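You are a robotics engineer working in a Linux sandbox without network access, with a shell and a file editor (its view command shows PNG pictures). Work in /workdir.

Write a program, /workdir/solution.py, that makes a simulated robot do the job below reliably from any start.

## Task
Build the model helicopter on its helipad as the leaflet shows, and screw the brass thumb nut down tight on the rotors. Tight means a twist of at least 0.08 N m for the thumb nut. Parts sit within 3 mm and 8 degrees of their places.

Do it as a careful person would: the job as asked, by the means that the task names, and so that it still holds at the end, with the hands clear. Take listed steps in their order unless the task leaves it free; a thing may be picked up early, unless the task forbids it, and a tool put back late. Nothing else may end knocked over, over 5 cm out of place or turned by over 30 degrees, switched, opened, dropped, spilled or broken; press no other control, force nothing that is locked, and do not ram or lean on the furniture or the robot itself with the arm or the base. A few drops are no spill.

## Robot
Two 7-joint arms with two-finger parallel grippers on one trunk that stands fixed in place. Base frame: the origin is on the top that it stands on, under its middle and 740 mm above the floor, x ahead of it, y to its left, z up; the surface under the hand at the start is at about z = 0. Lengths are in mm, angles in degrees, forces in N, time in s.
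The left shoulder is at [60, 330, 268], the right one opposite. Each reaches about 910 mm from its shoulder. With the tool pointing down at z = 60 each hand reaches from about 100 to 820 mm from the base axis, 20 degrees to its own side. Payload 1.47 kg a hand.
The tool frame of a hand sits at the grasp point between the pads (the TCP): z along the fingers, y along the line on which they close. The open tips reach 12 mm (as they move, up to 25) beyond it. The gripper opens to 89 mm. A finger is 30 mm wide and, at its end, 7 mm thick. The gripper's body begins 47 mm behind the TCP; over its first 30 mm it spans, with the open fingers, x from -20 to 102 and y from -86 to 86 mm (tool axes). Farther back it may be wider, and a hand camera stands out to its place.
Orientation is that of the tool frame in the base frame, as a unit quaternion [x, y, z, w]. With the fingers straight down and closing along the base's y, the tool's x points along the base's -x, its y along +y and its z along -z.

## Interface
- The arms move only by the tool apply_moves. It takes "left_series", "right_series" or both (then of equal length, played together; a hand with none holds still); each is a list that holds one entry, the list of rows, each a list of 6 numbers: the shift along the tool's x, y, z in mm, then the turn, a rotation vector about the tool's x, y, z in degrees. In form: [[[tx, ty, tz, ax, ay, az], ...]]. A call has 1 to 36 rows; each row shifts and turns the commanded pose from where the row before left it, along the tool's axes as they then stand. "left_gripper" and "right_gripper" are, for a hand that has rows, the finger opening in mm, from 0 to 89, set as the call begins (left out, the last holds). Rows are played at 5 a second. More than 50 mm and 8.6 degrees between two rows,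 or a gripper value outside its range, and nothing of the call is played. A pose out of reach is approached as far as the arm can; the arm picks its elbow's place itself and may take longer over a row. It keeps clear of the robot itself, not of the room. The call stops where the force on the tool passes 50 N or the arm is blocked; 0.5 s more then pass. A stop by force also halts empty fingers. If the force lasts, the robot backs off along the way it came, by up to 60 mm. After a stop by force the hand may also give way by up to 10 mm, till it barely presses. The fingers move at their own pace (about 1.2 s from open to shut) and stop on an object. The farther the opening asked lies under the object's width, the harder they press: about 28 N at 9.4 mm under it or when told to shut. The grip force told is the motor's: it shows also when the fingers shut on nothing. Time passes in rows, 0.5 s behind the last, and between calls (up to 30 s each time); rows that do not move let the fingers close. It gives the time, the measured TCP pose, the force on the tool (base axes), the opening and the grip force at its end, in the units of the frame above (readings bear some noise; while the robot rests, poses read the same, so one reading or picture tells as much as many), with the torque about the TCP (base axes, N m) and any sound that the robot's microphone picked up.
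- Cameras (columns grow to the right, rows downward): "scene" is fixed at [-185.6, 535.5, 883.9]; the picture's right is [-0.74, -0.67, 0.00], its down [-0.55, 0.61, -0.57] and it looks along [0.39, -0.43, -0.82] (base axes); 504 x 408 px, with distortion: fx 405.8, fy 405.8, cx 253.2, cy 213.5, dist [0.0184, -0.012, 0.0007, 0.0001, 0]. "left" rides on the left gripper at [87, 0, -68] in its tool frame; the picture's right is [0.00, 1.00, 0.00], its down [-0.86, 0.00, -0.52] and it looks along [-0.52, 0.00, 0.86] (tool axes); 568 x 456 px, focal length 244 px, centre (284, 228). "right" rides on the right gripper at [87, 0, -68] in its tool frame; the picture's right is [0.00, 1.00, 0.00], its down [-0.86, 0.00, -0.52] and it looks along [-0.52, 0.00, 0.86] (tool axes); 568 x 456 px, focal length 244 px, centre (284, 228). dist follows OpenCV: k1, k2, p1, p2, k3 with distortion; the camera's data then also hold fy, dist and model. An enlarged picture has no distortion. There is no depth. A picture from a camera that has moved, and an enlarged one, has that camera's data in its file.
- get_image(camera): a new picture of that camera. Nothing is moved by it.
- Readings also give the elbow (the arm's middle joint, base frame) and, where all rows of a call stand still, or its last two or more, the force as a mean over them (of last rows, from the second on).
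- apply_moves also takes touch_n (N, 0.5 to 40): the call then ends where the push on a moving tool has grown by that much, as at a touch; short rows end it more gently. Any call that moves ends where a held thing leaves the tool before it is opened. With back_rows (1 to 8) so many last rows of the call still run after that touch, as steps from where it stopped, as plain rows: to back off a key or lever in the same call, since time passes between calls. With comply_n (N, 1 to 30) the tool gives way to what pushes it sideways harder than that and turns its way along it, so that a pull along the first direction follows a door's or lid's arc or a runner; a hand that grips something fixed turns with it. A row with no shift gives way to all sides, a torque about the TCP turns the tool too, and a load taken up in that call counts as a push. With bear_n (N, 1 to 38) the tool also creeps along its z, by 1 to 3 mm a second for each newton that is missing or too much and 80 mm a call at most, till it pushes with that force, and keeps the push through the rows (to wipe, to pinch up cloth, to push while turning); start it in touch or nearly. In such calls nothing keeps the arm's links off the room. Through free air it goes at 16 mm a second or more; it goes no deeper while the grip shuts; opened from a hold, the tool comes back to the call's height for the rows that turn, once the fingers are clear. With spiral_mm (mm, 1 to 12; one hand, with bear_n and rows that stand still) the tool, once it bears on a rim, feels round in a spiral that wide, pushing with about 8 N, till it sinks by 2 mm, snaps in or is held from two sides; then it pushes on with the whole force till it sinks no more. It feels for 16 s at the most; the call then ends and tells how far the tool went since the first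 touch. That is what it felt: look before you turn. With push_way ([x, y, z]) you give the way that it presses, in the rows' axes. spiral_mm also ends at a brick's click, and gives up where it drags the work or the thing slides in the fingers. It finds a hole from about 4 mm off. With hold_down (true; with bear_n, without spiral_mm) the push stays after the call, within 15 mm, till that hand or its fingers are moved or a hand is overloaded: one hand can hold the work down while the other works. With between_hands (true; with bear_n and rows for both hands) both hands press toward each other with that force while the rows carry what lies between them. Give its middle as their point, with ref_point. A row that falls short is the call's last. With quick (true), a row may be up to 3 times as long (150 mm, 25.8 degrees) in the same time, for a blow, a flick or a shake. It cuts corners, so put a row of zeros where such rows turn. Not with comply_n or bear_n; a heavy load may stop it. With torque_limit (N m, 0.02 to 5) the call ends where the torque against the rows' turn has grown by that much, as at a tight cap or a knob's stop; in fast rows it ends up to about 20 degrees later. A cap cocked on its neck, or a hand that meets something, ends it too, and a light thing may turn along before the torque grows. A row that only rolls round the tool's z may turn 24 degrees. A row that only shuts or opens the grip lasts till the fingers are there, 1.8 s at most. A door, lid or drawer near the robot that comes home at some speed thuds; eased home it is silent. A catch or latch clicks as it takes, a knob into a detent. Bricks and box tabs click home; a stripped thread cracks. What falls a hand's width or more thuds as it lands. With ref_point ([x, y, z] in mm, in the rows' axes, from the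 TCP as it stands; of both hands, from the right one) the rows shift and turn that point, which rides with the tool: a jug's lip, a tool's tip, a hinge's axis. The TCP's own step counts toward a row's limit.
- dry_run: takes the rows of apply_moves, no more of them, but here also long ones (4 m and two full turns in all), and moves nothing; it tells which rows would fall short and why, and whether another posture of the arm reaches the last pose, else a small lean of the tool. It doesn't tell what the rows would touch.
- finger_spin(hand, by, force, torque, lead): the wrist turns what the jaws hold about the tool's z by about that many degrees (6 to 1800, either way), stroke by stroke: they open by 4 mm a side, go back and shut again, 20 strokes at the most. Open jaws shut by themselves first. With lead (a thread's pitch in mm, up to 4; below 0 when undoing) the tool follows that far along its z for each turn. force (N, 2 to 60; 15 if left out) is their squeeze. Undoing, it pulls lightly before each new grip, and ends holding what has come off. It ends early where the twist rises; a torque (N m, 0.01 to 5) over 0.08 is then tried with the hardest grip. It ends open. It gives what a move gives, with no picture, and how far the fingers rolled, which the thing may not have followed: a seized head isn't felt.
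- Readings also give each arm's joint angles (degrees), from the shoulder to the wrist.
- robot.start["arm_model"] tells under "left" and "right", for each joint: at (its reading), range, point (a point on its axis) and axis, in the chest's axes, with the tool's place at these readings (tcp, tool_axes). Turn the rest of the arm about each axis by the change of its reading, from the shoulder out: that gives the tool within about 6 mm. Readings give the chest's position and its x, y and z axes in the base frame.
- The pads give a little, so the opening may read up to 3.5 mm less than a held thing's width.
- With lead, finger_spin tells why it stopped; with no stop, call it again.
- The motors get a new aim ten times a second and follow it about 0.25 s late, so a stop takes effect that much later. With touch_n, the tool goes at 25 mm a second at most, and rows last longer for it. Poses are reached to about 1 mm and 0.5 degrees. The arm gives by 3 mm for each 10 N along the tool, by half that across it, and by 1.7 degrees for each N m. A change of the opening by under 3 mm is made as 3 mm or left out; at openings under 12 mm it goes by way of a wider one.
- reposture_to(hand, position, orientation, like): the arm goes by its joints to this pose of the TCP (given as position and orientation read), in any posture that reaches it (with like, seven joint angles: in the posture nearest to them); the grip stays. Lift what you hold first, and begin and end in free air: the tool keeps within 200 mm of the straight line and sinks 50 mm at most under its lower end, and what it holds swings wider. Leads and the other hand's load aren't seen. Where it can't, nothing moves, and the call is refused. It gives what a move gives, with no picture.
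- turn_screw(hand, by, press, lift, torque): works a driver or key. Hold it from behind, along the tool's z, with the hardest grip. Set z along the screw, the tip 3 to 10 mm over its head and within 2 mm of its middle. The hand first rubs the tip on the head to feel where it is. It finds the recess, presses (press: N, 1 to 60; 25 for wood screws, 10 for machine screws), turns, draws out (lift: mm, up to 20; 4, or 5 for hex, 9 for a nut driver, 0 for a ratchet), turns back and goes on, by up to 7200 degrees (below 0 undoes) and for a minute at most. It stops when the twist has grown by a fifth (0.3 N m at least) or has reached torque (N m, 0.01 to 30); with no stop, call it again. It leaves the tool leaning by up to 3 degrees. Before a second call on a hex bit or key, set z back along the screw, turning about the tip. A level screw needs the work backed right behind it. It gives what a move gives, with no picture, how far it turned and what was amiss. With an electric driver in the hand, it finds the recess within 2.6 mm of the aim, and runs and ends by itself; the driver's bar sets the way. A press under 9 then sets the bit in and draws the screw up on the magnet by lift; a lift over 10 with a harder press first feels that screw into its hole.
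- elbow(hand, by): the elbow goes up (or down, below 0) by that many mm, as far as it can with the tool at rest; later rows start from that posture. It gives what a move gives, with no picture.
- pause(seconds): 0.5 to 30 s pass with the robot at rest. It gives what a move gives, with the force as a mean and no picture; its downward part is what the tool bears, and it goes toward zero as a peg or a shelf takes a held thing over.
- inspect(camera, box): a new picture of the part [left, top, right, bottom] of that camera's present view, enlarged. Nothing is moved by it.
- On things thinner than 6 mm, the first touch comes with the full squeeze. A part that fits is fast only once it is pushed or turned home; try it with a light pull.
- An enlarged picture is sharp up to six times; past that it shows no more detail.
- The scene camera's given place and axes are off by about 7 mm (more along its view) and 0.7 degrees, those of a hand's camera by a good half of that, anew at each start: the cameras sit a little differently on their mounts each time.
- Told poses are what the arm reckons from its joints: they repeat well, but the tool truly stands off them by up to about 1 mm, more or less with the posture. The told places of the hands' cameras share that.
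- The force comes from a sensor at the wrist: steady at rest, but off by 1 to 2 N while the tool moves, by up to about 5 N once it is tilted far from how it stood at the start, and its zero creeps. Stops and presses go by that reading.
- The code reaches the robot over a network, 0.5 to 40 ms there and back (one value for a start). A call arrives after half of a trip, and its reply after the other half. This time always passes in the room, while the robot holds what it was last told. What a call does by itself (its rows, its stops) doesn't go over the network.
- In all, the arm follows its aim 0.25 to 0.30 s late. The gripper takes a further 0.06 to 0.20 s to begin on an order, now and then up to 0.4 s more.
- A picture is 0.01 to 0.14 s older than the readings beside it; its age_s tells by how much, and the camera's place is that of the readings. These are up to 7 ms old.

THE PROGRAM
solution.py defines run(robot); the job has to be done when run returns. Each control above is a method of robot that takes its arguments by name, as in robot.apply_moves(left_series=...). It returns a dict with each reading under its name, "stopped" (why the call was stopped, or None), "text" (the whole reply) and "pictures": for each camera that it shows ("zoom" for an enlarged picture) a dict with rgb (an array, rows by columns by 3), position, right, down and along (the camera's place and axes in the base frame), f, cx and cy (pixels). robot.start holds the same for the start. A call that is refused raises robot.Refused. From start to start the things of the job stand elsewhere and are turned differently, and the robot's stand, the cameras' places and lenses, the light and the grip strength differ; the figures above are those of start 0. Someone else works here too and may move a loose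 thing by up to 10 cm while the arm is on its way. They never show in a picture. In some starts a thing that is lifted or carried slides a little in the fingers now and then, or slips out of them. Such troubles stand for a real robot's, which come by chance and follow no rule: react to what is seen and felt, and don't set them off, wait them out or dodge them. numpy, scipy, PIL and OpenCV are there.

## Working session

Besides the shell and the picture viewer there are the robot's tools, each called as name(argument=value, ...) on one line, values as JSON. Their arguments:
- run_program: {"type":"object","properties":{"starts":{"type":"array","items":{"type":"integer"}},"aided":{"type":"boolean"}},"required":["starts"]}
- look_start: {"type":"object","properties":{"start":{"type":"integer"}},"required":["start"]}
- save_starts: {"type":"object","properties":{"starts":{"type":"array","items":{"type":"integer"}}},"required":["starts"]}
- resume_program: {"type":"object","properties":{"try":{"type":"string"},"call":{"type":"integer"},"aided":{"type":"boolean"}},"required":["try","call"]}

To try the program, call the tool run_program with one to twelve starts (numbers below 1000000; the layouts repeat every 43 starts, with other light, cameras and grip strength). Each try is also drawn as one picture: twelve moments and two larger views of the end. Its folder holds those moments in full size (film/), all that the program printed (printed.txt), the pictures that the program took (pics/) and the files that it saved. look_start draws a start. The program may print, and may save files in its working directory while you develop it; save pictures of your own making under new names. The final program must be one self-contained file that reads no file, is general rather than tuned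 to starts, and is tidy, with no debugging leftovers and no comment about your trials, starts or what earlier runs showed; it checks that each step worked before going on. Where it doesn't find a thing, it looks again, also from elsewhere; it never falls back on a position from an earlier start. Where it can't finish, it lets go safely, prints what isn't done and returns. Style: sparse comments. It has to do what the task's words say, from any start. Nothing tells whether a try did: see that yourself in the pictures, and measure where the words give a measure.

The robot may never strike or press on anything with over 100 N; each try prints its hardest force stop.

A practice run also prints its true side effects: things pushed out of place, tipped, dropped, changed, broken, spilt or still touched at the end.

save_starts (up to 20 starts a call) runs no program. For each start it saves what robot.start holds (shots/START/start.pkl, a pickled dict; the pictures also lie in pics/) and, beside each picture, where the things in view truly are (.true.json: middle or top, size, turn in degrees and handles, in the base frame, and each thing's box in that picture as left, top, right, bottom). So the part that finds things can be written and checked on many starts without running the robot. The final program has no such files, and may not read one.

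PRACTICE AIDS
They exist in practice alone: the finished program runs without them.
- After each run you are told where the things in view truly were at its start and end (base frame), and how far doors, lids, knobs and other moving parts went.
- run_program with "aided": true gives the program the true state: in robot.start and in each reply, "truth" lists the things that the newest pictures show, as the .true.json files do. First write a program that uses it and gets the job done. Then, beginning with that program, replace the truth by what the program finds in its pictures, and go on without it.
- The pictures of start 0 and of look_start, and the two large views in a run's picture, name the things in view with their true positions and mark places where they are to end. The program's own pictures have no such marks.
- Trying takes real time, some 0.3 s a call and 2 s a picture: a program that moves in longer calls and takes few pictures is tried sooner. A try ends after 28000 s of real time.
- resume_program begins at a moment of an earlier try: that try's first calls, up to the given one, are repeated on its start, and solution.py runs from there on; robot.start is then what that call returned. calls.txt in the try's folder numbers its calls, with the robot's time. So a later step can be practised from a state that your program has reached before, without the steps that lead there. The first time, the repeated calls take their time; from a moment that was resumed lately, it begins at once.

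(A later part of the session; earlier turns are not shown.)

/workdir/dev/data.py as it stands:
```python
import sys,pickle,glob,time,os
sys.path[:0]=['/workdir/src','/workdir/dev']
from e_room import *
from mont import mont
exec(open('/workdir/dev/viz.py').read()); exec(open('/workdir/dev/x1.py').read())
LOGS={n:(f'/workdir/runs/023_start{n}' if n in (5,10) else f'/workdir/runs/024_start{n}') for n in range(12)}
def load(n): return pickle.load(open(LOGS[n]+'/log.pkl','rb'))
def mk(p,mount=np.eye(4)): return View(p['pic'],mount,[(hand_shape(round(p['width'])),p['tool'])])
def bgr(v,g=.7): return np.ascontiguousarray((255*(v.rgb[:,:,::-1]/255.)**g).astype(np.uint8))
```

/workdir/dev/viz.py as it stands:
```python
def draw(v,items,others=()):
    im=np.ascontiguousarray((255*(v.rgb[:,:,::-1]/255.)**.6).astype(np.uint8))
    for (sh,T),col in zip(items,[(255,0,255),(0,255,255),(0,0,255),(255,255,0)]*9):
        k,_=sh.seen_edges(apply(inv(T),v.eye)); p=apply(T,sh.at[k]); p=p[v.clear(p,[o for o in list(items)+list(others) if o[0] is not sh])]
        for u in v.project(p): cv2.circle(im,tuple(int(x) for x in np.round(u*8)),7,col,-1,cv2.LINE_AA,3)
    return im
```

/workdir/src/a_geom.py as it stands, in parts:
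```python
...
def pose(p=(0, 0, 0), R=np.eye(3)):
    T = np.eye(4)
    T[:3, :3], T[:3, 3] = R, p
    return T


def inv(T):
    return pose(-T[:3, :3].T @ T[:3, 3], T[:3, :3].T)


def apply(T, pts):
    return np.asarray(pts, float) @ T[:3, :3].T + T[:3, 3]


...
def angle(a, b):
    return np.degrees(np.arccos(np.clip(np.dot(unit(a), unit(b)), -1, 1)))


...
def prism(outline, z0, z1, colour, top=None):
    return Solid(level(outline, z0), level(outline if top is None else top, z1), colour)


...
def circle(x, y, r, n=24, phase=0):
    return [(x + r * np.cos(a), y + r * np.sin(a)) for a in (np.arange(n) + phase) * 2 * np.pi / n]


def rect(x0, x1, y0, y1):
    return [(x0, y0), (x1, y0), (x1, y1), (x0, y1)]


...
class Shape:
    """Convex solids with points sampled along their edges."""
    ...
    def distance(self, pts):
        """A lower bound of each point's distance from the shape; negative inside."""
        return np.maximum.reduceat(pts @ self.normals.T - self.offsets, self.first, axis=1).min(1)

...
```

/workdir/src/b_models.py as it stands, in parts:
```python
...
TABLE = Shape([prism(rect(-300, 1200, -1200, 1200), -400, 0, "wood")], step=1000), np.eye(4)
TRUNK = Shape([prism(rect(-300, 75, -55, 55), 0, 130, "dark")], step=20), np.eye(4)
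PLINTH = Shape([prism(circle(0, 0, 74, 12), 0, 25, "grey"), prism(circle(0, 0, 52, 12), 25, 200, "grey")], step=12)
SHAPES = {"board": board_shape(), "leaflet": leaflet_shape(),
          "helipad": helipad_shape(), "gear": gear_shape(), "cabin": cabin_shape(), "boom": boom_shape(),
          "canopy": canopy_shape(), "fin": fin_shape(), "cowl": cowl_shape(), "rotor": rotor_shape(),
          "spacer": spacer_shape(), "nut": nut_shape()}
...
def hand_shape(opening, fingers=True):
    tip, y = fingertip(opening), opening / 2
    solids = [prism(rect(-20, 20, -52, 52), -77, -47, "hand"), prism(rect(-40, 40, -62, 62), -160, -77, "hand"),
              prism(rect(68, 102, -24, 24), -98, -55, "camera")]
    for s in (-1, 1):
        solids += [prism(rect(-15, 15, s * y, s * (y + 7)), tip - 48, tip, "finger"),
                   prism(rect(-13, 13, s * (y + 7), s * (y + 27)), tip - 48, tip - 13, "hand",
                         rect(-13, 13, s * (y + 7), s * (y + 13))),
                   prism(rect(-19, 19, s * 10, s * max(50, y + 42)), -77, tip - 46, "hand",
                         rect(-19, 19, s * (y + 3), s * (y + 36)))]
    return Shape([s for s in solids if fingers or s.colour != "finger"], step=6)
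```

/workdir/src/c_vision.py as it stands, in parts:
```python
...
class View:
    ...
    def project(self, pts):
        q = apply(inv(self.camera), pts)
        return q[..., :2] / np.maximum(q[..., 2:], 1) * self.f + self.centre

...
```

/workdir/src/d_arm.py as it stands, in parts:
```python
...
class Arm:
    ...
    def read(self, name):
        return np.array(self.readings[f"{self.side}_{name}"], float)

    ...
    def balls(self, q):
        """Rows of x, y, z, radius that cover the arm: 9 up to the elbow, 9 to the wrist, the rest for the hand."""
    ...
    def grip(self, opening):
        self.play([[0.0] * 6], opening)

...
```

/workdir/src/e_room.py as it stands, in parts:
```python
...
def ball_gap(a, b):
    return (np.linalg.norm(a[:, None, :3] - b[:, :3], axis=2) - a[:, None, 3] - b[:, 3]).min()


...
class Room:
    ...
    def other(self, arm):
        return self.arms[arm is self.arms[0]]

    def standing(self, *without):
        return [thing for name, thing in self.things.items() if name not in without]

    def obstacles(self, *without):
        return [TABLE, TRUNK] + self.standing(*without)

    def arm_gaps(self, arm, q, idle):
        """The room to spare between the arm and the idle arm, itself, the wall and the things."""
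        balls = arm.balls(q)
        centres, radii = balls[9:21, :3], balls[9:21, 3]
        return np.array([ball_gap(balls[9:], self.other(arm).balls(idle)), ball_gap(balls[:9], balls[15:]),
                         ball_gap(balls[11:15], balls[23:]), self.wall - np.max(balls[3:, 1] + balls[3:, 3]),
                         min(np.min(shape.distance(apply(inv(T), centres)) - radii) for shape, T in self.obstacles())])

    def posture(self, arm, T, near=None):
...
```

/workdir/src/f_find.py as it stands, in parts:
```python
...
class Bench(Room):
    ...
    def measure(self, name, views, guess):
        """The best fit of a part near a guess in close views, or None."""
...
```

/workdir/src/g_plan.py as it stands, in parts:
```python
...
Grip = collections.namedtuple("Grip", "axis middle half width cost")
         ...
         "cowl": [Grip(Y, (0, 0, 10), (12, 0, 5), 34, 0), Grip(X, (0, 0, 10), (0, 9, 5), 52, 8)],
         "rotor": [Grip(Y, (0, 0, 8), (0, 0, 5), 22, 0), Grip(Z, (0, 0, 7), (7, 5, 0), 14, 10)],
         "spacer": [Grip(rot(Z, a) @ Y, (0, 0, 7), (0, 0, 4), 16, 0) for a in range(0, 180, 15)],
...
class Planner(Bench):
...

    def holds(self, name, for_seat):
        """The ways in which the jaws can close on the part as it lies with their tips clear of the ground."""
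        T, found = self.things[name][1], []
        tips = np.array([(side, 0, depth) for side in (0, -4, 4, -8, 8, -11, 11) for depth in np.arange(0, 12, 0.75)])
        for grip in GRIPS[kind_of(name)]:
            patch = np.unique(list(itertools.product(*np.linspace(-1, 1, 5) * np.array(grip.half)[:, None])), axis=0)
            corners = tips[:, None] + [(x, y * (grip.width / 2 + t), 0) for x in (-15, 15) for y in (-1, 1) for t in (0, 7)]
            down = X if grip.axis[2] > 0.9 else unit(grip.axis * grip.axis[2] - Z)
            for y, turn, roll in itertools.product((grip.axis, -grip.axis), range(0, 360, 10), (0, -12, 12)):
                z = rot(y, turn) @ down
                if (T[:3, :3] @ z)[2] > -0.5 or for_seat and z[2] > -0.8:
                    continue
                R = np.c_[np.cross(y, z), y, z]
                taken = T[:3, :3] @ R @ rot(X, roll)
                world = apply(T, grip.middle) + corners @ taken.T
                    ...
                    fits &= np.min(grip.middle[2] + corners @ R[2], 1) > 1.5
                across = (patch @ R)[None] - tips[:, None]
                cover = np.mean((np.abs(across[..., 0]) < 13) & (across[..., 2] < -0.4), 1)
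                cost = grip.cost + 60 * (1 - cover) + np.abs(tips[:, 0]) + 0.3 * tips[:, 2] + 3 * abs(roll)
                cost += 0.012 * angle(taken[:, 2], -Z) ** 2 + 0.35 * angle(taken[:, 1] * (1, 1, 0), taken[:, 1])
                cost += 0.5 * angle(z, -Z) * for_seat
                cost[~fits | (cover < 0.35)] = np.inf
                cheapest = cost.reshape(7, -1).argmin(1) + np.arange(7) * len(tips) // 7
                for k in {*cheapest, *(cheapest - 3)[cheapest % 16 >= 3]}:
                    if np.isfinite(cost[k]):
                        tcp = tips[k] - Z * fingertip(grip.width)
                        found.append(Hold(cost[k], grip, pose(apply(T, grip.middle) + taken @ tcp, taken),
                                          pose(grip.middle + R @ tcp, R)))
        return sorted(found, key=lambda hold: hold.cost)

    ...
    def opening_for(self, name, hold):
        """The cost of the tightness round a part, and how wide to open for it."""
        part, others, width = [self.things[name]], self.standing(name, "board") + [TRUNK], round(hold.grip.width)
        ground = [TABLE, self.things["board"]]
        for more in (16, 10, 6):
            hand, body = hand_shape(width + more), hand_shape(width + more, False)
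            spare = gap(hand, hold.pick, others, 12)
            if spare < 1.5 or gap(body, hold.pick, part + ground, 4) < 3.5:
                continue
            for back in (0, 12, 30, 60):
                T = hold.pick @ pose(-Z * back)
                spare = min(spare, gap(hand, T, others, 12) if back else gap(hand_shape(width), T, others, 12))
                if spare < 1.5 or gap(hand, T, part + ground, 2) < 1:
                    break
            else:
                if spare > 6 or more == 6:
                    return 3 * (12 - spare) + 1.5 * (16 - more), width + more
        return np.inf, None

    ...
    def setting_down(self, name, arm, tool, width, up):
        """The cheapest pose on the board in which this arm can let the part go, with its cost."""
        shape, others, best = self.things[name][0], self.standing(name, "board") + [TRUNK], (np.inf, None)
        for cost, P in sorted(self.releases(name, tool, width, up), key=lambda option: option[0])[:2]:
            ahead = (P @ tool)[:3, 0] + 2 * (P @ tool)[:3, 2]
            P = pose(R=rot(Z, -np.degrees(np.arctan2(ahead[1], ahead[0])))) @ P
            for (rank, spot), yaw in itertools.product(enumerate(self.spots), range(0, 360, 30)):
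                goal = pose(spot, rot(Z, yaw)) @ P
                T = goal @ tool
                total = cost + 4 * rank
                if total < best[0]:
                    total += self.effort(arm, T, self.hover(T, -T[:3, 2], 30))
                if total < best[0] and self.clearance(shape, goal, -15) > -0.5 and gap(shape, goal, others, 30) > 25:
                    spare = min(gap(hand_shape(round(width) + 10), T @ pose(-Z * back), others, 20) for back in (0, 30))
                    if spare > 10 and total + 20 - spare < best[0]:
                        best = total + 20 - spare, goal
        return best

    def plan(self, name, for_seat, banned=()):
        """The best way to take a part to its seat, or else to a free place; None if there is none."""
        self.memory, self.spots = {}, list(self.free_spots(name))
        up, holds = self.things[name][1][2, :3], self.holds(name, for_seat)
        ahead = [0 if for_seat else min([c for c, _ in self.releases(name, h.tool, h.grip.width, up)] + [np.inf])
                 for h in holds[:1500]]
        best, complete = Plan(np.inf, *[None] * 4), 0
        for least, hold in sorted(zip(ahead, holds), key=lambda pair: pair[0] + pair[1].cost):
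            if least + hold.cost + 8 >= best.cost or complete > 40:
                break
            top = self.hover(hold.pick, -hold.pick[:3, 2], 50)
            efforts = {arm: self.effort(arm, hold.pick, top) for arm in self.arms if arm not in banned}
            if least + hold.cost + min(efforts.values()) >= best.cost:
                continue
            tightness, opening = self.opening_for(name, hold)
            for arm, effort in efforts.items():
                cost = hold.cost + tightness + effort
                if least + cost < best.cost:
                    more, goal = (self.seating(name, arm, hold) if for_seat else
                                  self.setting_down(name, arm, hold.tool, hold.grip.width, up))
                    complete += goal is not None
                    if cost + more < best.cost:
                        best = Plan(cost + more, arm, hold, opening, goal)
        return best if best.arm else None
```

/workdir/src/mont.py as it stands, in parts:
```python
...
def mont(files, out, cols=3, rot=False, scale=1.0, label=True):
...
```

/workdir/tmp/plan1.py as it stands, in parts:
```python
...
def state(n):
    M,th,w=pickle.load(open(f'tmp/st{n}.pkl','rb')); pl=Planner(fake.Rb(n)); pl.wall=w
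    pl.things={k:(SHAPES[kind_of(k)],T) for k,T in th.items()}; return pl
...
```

```bash
cd /workdir && python3 - <<'EOF'
s=open('src/b_models.py').read()
s=s.replace('''PLINTH = Shape([prism(circle(0, 0, 74, 12), 0, 25, "grey"), prism(circle(0, 0, 52, 12), 25, 200, "grey")], step=12)''','''PLINTH = Shape([prism(circle(0, 0, 79), 0, 290, "grey")], step=15)''')
s=s.replace('prism(rect(-40, 40, -62, 62), -160, -77, "hand")','prism(rect(-43, 43, -64, 64), -160, -77, "hand")')
open('src/b_models.py','w').write(s)
s=open('src/e_room.py').read()
s=s.replace("return [TABLE, TRUNK] + self.standing(*without)","return [TABLE, TRUNK] + self.plinths + self.standing(*without)")
s=s.replace('''        balls = arm.balls(q)
        centres, radii = balls[9:21, :3], balls[9:21, 3]
        return np.array([ball_gap(balls[9:], self.other(arm).balls(idle)), ball_gap(balls[:9], balls[15:]),
                         ball_gap(balls[11:15], balls[23:]), self.wall - np.max(balls[3:, 1] + balls[3:, 3]),
                         min(np.min(shape.distance(apply(inv(T), centres)) - radii) for shape, T in self.obstacles())])
''','''        own, other = arm.balls(q), self.other(arm).balls(idle)
        things = min(np.min(shape.distance(apply(inv(T), own[9:21, :3])) - own[9:21, 3])
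                     for shape, T in [TABLE, TRUNK] + self.standing())
        return np.array([min(ball_gap(own[9:], other[3:]), ball_gap(own[9:21], other[:3])),
                         min(ball_gap(own[15:], own[3:9]), ball_gap(own[15:21], own[:3])),
                         ball_gap(own[11:15], own[23:]), self.wall - np.max(own[3:, 1] + own[3:, 3]), things])
''')
open('src/e_room.py','w').write(s)
s=open('src/g_plan.py').read()
s=s.replace('self.standing(name, "board") + [TRUNK], round(hold.grip.width)','self.hindrances(name), round(hold.grip.width)')
s=s.replace('self.standing(name, "board") + [TRUNK], (np.inf, None)','self.hindrances(name), (np.inf, None)')
s=s.replace('''    def holds(self''','''    def hindrances(self, name):
        return self.standing(name, "board") + self.plinths + [TRUNK]

    def holds(self''')
s=s.replace("np.arange(0, 12, 0.75)","np.arange(-3, 12, 0.75)").replace("(cheapest - 3)[cheapest % 16 >= 3]","(cheapest - 4)[cheapest % 20 >= 4], *(cheapest - 10)[cheapest % 20 >= 10]")
s=s.replace("for x in (-15, 15) for y in (-1, 1) for t in (0, 7)]","for x in range(-15, 16, 5) for y in (-1, 1)\n                                       for t in (0, 7)]")
s=s.replace("Grip(Z, (0, 0, 7), (7, 5, 0), 14, 10)]","Grip(Z, (0, 0, 7), (7, 7, 0), 14, 10),\n                   Grip(Z, (31, 0, 9.5), (10, 5, 0), 3, 30), Grip(Z, (-31, 0, 9.5), (10, 5, 0), 3, 30)]")
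s=s.replace("for h in holds[:1500]]","for h in holds]")
open('src/g_plan.py','w').write(s)
EOF
export OMP_NUM_THREADS=1 OPENBLAS_NUM_THREADS=1; python3 tmp/find2.py 10 0 1 3 4 > tmp/o1 2>&1 &  python3 tmp/find2.py 5 6 7 8 9 > tmp/o2; wait; cat tmp/o1 tmp/o2 | grep -v 'tilt 0/0' | grep -v close;  python3 tmp/plan1.py 0 1 2 3 4 5 > tmp/o1 2>&1 & python3 tmp/plan1.py 6 7 8 9 10 11 > tmp/o2 2>&1; wait; cat tmp/o1 tmp/o2
```

```text
-- 10 t 15
d rotor m 0.89 s 0.73 c 0.51 d [-0.8 -1.5 -0.2] tilt 87/90 yaw -0  rival 0.82 t 0.0
-- 0 t 13
fin     m 0.80 s 0.68 c 0.41 d [-0.9 -0.9 -0.1] tilt 80/80 yaw -2  rival 0.62 t 0.0
spacer  m 0.99 s 0.82 c 0.56 d [-1.1 -2.4 -4.6] tilt 2/0 yaw 0 wrong 0.83  t 1.1
-- 1 t 10
-- 3 t 10
spacer  m 0.99 s 0.85 c 0.46 d [-1.6 -0.5 -1.8] tilt 36/34 yaw 0   t 1.1
-- 4 t 10
-- 5 t 17
spacer  m 0.87 s 0.72 c 0.48 d [ 0.8 -2.1  0.9] tilt 90/90 yaw 0 wrong 0.78 rival 0.86 t 0.0
spacer  m 0.90 s 0.73 c 0.56 d [ 0.2 -1.1  0.5] tilt 91/90 yaw 0  rival 0.89 t 1.0
-- 6 t 18
-- 7 t 10
-- 8 t 10
-- 9 t 13
spacer  m 0.97 s 0.83 c 0.45 d [-2.  -0.1 -4.8] tilt 2/0 yaw 0   t 1.3
-- 0
cabin  l c53/10 w44+16 lean 10>10 s-0 d11.2 F> t1.1
fin    none t0.0 | l c168/83 w14+16 lean 16>68 s4 d-1.5 > tilt 22 drop -0.0 at [365.9 268.6] t2.6
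-- 1
gear   l c3/1 w54+16 lean 0>0 s0 d4.5 > t0.1
cabin  r c30/10 w44+16 lean 10>10 s-0 d11.2 > t0.5
boom   l c17/2 w22+16 lean 0>0 s0 d6.0 > t0.1
canopy l c18/1 w42+16 lean 0>0 s0 d4.5 > t0.2
cowl   l c15/2 w34+16 lean 0>0 s0 d6.0 > t0.1
fin    r c68/51 w14+10 lean 20>20 s0 d-0.7 > t0.4
rotor  l c8/2 w22+16 lean 0>0 s0 d6.0 > t0.1
spacer r c35/23 w16+16 lean 10>10 s-4 d3.0 > t4.8
 rotor r c11/2 w22+16 lean 0>0 s0 d6.0 > t0.1
nut    l c12/1 w26+16 lean 0>0 s0 d4.5 > t1.0
-- 2
canopy l c106/77 w42+16 lean 12>0 s0 d-1.5 > t2.4
-- 3
fin    r c78/53 w14+16 lean 10>8 s11 d0.7 > t2.1
spacer l c72/47 w16+16 lean 16>28 s-11 d2.2 > t2.0
-- 4
canopy l c94/31 w42+6 lean 14>1 s0 d0.8 > t1.1
-- 5
fin    none t0.0 | r c179/66 w30+16 lean 9>68 s8 d0.7 F> tilt 22 drop 0.4 at [304.9 327. ] t0.4
spacer none t0.0 | NONE t1.4
nut    r c65/57 w26+16 lean 16>30 s-0 d-0.8 > t1.2
-- 6
canopy r c96/1 w42+16 lean 0>0 s0 d4.5 F>F t2.4
fin    none t0.0 | r c147/55 w30+16 lean 10>68 s4 d0.7 > tilt 22 drop 4.1 at [338.6  77.4] t0.5
-- 7
-- 8
gear   none t3.7 | l c179/96 w54+6 lean 43>20 s-0 d-2.2 > tilt 20 drop -0.0 at [338.8 110.8] t6.5
canopy r c119/53 w42+16 lean 17>10 s4 d0.8 F> t1.2 | r c52/28 w34+16 lean 33>12 s-4 d3.7 > tilt 8 drop -0.0 at [337.7  10.8] t0.8
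-- 9
-- 10
fin    none t2.8 | NONE t4.8
 rotor none t0.0 | l c126/43 w3+6 lean 8>44 s0 d4.5 > tilt 46 drop 0.0 at [356.8  17.7] t3.8
-- 11
```

```bash
cd /workdir && cat > tmp/a.py <<'EOF'
import sys; sys.path.insert(0,'/workdir/dev'); sys.path.insert(0,'/workdir/tmp')
from plan1 import *
ims=[]
for n in (0,9,1,5):
    pl=state(n); pl.play=.4; L=load(n); M=pickle.load(open(f'tmp/st{n}.pkl','rb'))[0]
    vs=[mk(p,M[p['side']=='right']) for p in L['close']['spacer']]
    f=pl.measure('spacer',vs,pl.things['spacer'][1]); sh=SHAPES['spacer']
    print(n,[(round(x.merit,2),round(x.support,2),np.round(apply(x.pose,sh.middle),1).tolist(),round(angle(x.pose[:3,2],Z))) for x in pl.last['spacer'][:5]],L['truth']['rotor spacer']['centre'])
    for v in vs:
        u=v.project(apply(f.pose,sh.middle)).astype(int)
        for im in (bgr(v),draw(v,[(sh,f.pose)])): ims.append(cv2.resize(im[u[1]-110:u[1]+110,u[0]-110:u[0]+110],None,fx=1.7,fy=1.7,interpolation=cv2.INTER_CUBIC))
mont(ims,'tmp/a.png',4)
EOF
python3 tmp/a.py | sed 's/np.float64//g'
```

```text
0 [((0.99), (0.82), [294.9, 248.6, 9.4], 2), ((0.99), (0.82), [294.9, 248.6, 9.5], 2), ((0.99), (0.82), [294.9, 248.6, 9.5], 2), ((0.99), (0.82), [294.9, 248.5, 9.4], 2), ((0.99), (0.82), [294.9, 248.6, 9.5], 2)] [296.0, 251.0, 14.0]
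9 [((0.97), (0.83), [317.0, 116.9, 9.2], 2), ((0.97), (0.83), [317.0, 116.8, 9.2], 2), ((0.97), (0.83), [317.0, 116.8, 9.3], 2), ((0.97), (0.76), [317.4, 116.6, 14.0], 0), ((0.97), (0.77), [317.4, 116.7, 14.0], 0)] [319.0, 117.0, 14.0]
1 [((0.93), (0.69), [181.8, 318.5, 14.0], 0), ((0.93), (0.69), [181.8, 318.6, 14.0], 0), ((0.93), (0.75), [181.5, 319.1, 9.0], 2), ((0.92), (0.69), [181.8, 318.6, 14.0], 0), ((0.92), (0.75), [181.4, 319.1, 9.1], 2)] [183.0, 319.0, 14.0]
5 [((0.9), (0.73), [178.2, -17.1, 7.5], 91), ((0.9), (0.74), [178.2, -17.1, 7.4], 91), ((0.9), (0.73), [178.2, -17.1, 7.6], 91), ((0.89), (0.74), [178.2, -17.1, 7.4], 89), ((0.89), (0.72), [178.0, -17.2, 7.0], 89)] [178.0, -16.0, 7.0]
```

View /workdir/tmp/a.png

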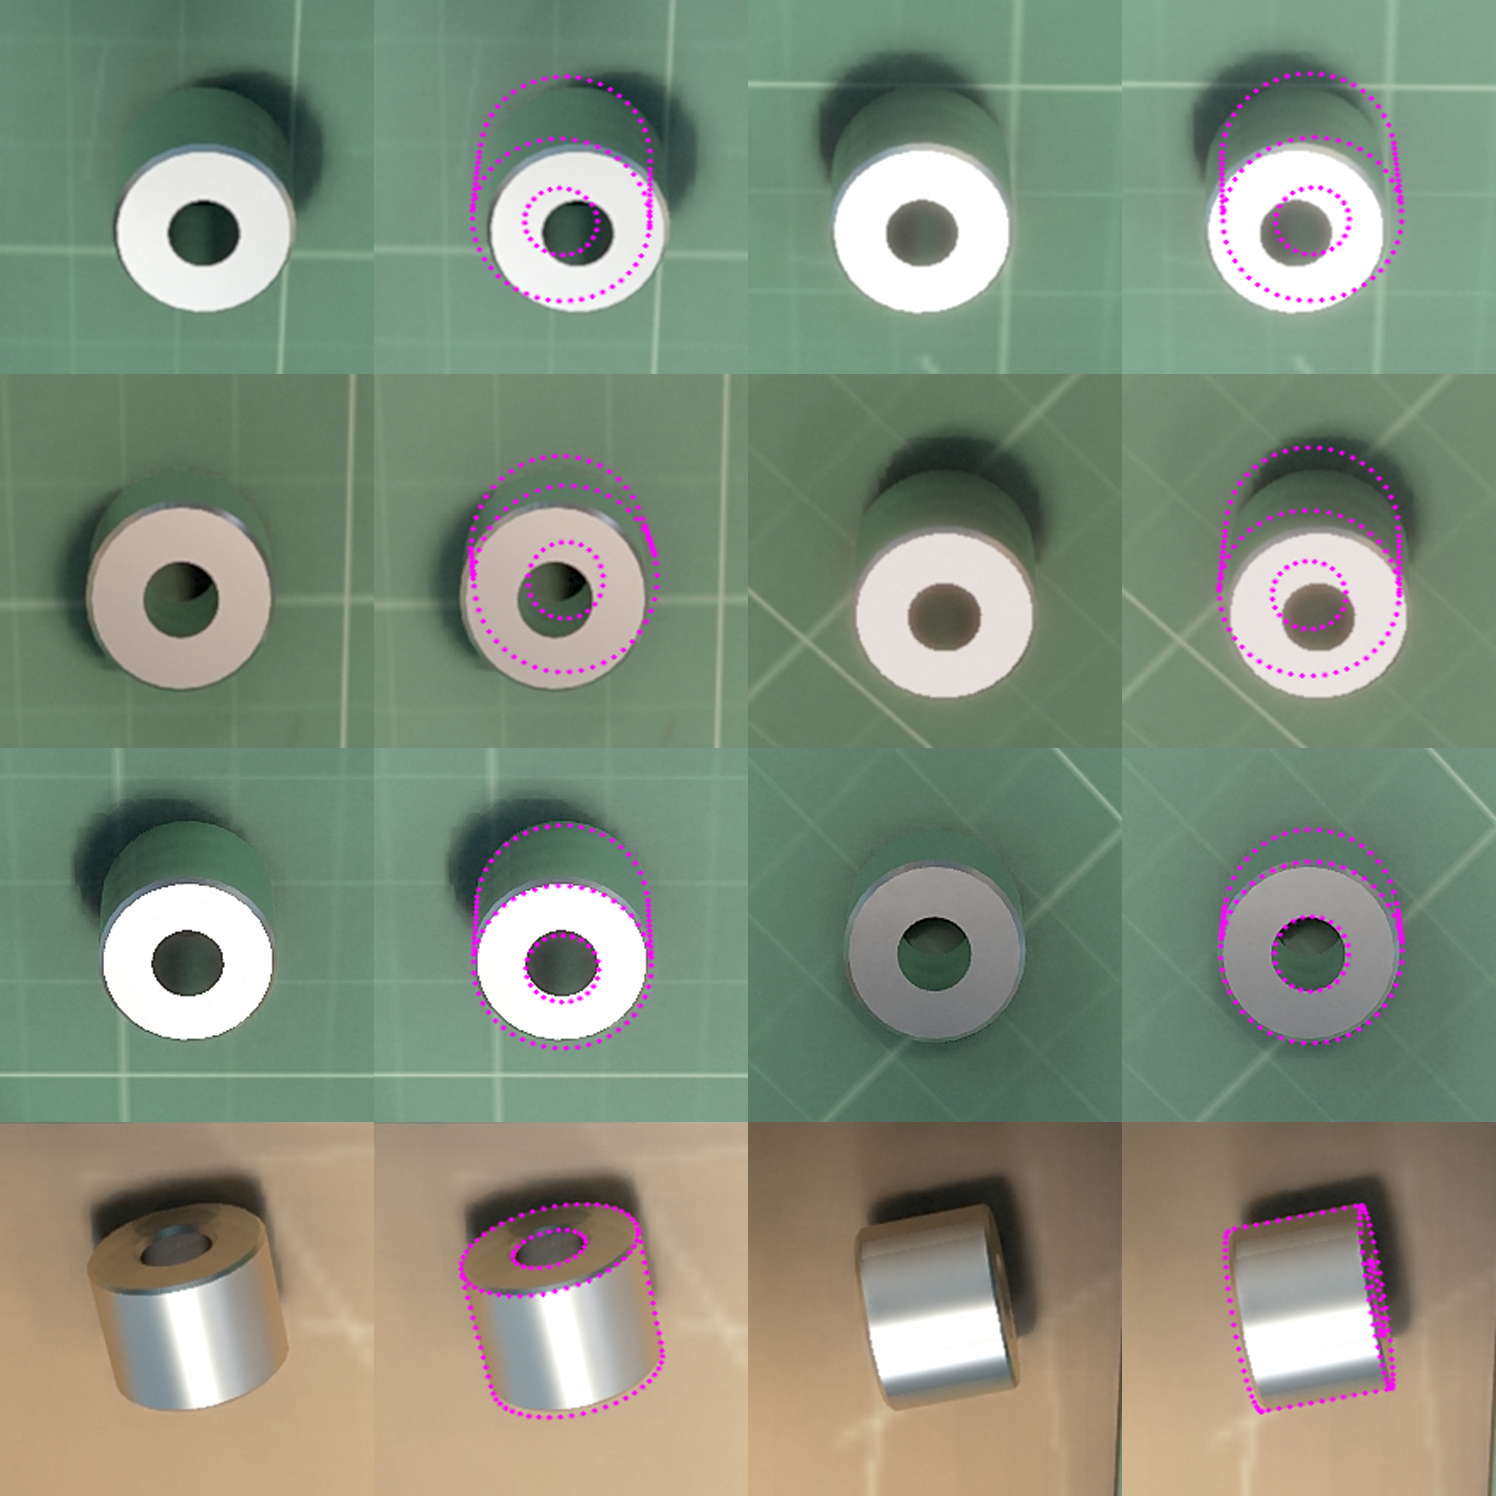

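```bash
cd /workdir && ls -la . src dev tmp | head -120 && wc -l src/*.py
```

```text
.:
total 128
drwxr-xr-x  9 agent agent  4096 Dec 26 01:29 .
drwxr-xr-x 22 root  root   4096 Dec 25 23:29 ..
-rw-r--r--  1 agent agent   319 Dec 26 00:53 build.py
drwxr-xr-x  2 agent agent  4096 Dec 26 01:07 dev
-rw-r--r--  1 agent agent  2129 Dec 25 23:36 lib0.py
-rw-r--r--  1 agent agent  1089 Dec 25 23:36 mont.py
drwxr-xr-x  2 agent agent  4096 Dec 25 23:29 pics
drwxr-xr-x 37 agent agent  4096 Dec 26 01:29 runs
drwxr-xr-x 14 agent agent  4096 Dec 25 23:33 shots
-rw-r--r--  1 agent agent 39140 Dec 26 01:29 solution.py
drwxr-xr-x  2 agent agent  4096 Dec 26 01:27 src
drwxr-xr-x  3 agent agent  4096 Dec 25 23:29 start0
-rw-r--r--  1 agent agent  1831 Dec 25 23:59 t1.py
-rw-r--r--  1 agent agent  6364 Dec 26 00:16 t2.py
-rw-r--r--  1 agent agent  6031 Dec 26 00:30 t2b.py
-rw-r--r--  1 agent agent  6005 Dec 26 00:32 t2c.py
-rw-r--r--  1 agent agent   346 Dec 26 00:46 t3.py
-rw-r--r--  1 agent agent  1744 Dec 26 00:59 t4.py
-rw-r--r--  1 agent agent  1601 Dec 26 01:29 t5.py
drwxr-xr-x  2 agent agent  4096 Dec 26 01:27 tmp

dev:
total 48
drwxr-xr-x 2 agent agent 4096 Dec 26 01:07 .
drwxr-xr-x 9 agent agent 4096 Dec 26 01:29 ..
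-rw-r--r-- 1 agent agent 1621 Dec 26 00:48 arms.py
-rw-r--r-- 1 agent agent  568 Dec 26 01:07 data.py
-rw-r--r-- 1 agent agent 1755 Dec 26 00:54 fake.py
-rw-r--r-- 1 agent agent 9769 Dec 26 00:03 gfit.py
-rw-r--r-- 1 agent agent  260 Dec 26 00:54 off.py
-rw-r--r-- 1 agent agent  453 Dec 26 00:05 viz.py
-rw-r--r-- 1 agent agent  950 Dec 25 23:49 x0.py
-rw-r--r-- 1 agent agent  798 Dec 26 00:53 x1.py

src:
total 92
drwxr-xr-x 2 agent agent  4096 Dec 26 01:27 .
drwxr-xr-x 9 agent agent  4096 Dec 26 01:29 ..
-rw-r--r-- 1 agent agent  7751 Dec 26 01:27 a_geom.py
-rw-r--r-- 1 agent agent  6181 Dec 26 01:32 b_models.py
-rw-r--r-- 1 agent agent  8018 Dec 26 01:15 c_vision.py
-rw-r--r-- 1 agent agent  9185 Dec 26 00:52 d_arm.py
-rw-r--r-- 1 agent agent  6545 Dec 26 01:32 e_room.py
-rw-r--r-- 1 agent agent 17003 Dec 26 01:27 f_find.py
-rw-r--r-- 1 agent agent 13234 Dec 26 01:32 g_plan.py
-rw-r--r-- 1 agent agent  1089 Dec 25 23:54 mont.py

tmp:
total 73420
drwxr-xr-x 2 agent agent     4096 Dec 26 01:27 .
drwxr-xr-x 9 agent agent     4096 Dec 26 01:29 ..
-rw-r--r-- 1 agent agent  2223591 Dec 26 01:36 a.png
-rw-r--r-- 1 agent agent      811 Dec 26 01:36 a.py
-rw-r--r-- 1 agent agent  2778371 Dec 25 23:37 b.png
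-rw-r--r-- 1 agent agent     7981 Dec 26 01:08 cal.pkl
-rw-r--r-- 1 agent agent      788 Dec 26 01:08 cal.py
-rw-r--r-- 1 agent agent   720034 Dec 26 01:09 col.pkl
-rw-r--r-- 1 agent agent   354781 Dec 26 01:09 col.png
-rw-r--r-- 1 agent agent     3112 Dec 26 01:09 col.py
-rw-r--r-- 1 agent agent     2123 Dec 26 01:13 find1.py
-rw-r--r-- 1 agent agent     3156 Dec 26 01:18 find2.py
-rw-r--r-- 1 agent agent    10451 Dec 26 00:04 g.pkl
-rw-r--r-- 1 agent agent 32408315 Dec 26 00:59 log.pkl
-rw-r--r-- 1 agent agent     1024 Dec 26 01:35 o1
-rw-r--r-- 1 agent agent      526 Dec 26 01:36 o2
-rw-r--r-- 1 agent agent  1639998 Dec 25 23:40 p_cabin.png
-rw-r--r-- 1 agent agent  1704093 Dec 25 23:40 p_canopy.png
-rw-r--r-- 1 agent agent  1769449 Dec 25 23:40 p_engine_cowl.png
-rw-r--r-- 1 agent agent  2572835 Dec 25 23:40 p_full.png
-rw-r--r-- 1 agent agent  1669182 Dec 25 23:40 p_landing_gear.png
-rw-r--r-- 1 agent agent  1840950 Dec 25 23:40 p_rotor2.png
-rw-r--r-- 1 agent agent  1466806 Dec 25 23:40 p_rotor_spacer.png
-rw-r--r-- 1 agent agent  1563015 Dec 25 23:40 p_tail_boom.png
-rw-r--r-- 1 agent agent  1653993 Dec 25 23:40 p_tail_fin.png
-rw-r--r-- 1 agent agent  1704743 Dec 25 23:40 p_thumb_nut.png
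-rw-r--r-- 1 agent agent  3324396 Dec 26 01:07 pano0.png
-rw-r--r-- 1 agent agent  3287927 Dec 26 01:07 pano5.png
-rw-r--r-- 1 agent agent  4579015 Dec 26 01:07 panos0.png
-rw-r--r-- 1 agent agent  4411781 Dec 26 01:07 panos1.png
-rw-r--r-- 1 agent agent  3347612 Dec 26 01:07 panos2.png
-rw-r--r-- 1 agent agent     1524 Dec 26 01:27 plan1.py
-rw-r--r-- 1 agent agent     2668 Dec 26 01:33 st0.pkl
-rw-r--r-- 1 agent agent     2668 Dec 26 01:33 st1.pkl
-rw-r--r-- 1 agent agent     2668 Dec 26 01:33 st10.pkl
-rw-r--r-- 1 agent agent     2668 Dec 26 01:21 st11.pkl
-rw-r--r-- 1 agent agent     2668 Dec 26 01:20 st2.pkl
-rw-r--r-- 1 agent agent     2668 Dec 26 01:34 st3.pkl
-rw-r--r-- 1 agent agent     2668 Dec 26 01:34 st4.pkl
-rw-r--r-- 1 agent agent     2668 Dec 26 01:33 st5.pkl
-rw-r--r-- 1 agent agent     2668 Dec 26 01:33 st6.pkl
-rw-r--r-- 1 agent agent     2668 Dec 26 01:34 st7.pkl
-rw-r--r-- 1 agent agent     2668 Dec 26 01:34 st8.pkl
-rw-r--r-- 1 agent agent     2668 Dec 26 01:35 st9.pkl
-rw-r--r-- 1 agent agent     2030 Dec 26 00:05 t.py
-rw-r--r-- 1 agent agent      872 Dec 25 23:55 t2.py
  185 src/a_geom.py
  130 src/b_models.py
  150 src/c_vision.py
  179 src/d_arm.py
  126 src/e_room.py
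  294 src/f_find.py
  216 src/g_plan.py
   19 src/mont.py
 1299 total
```

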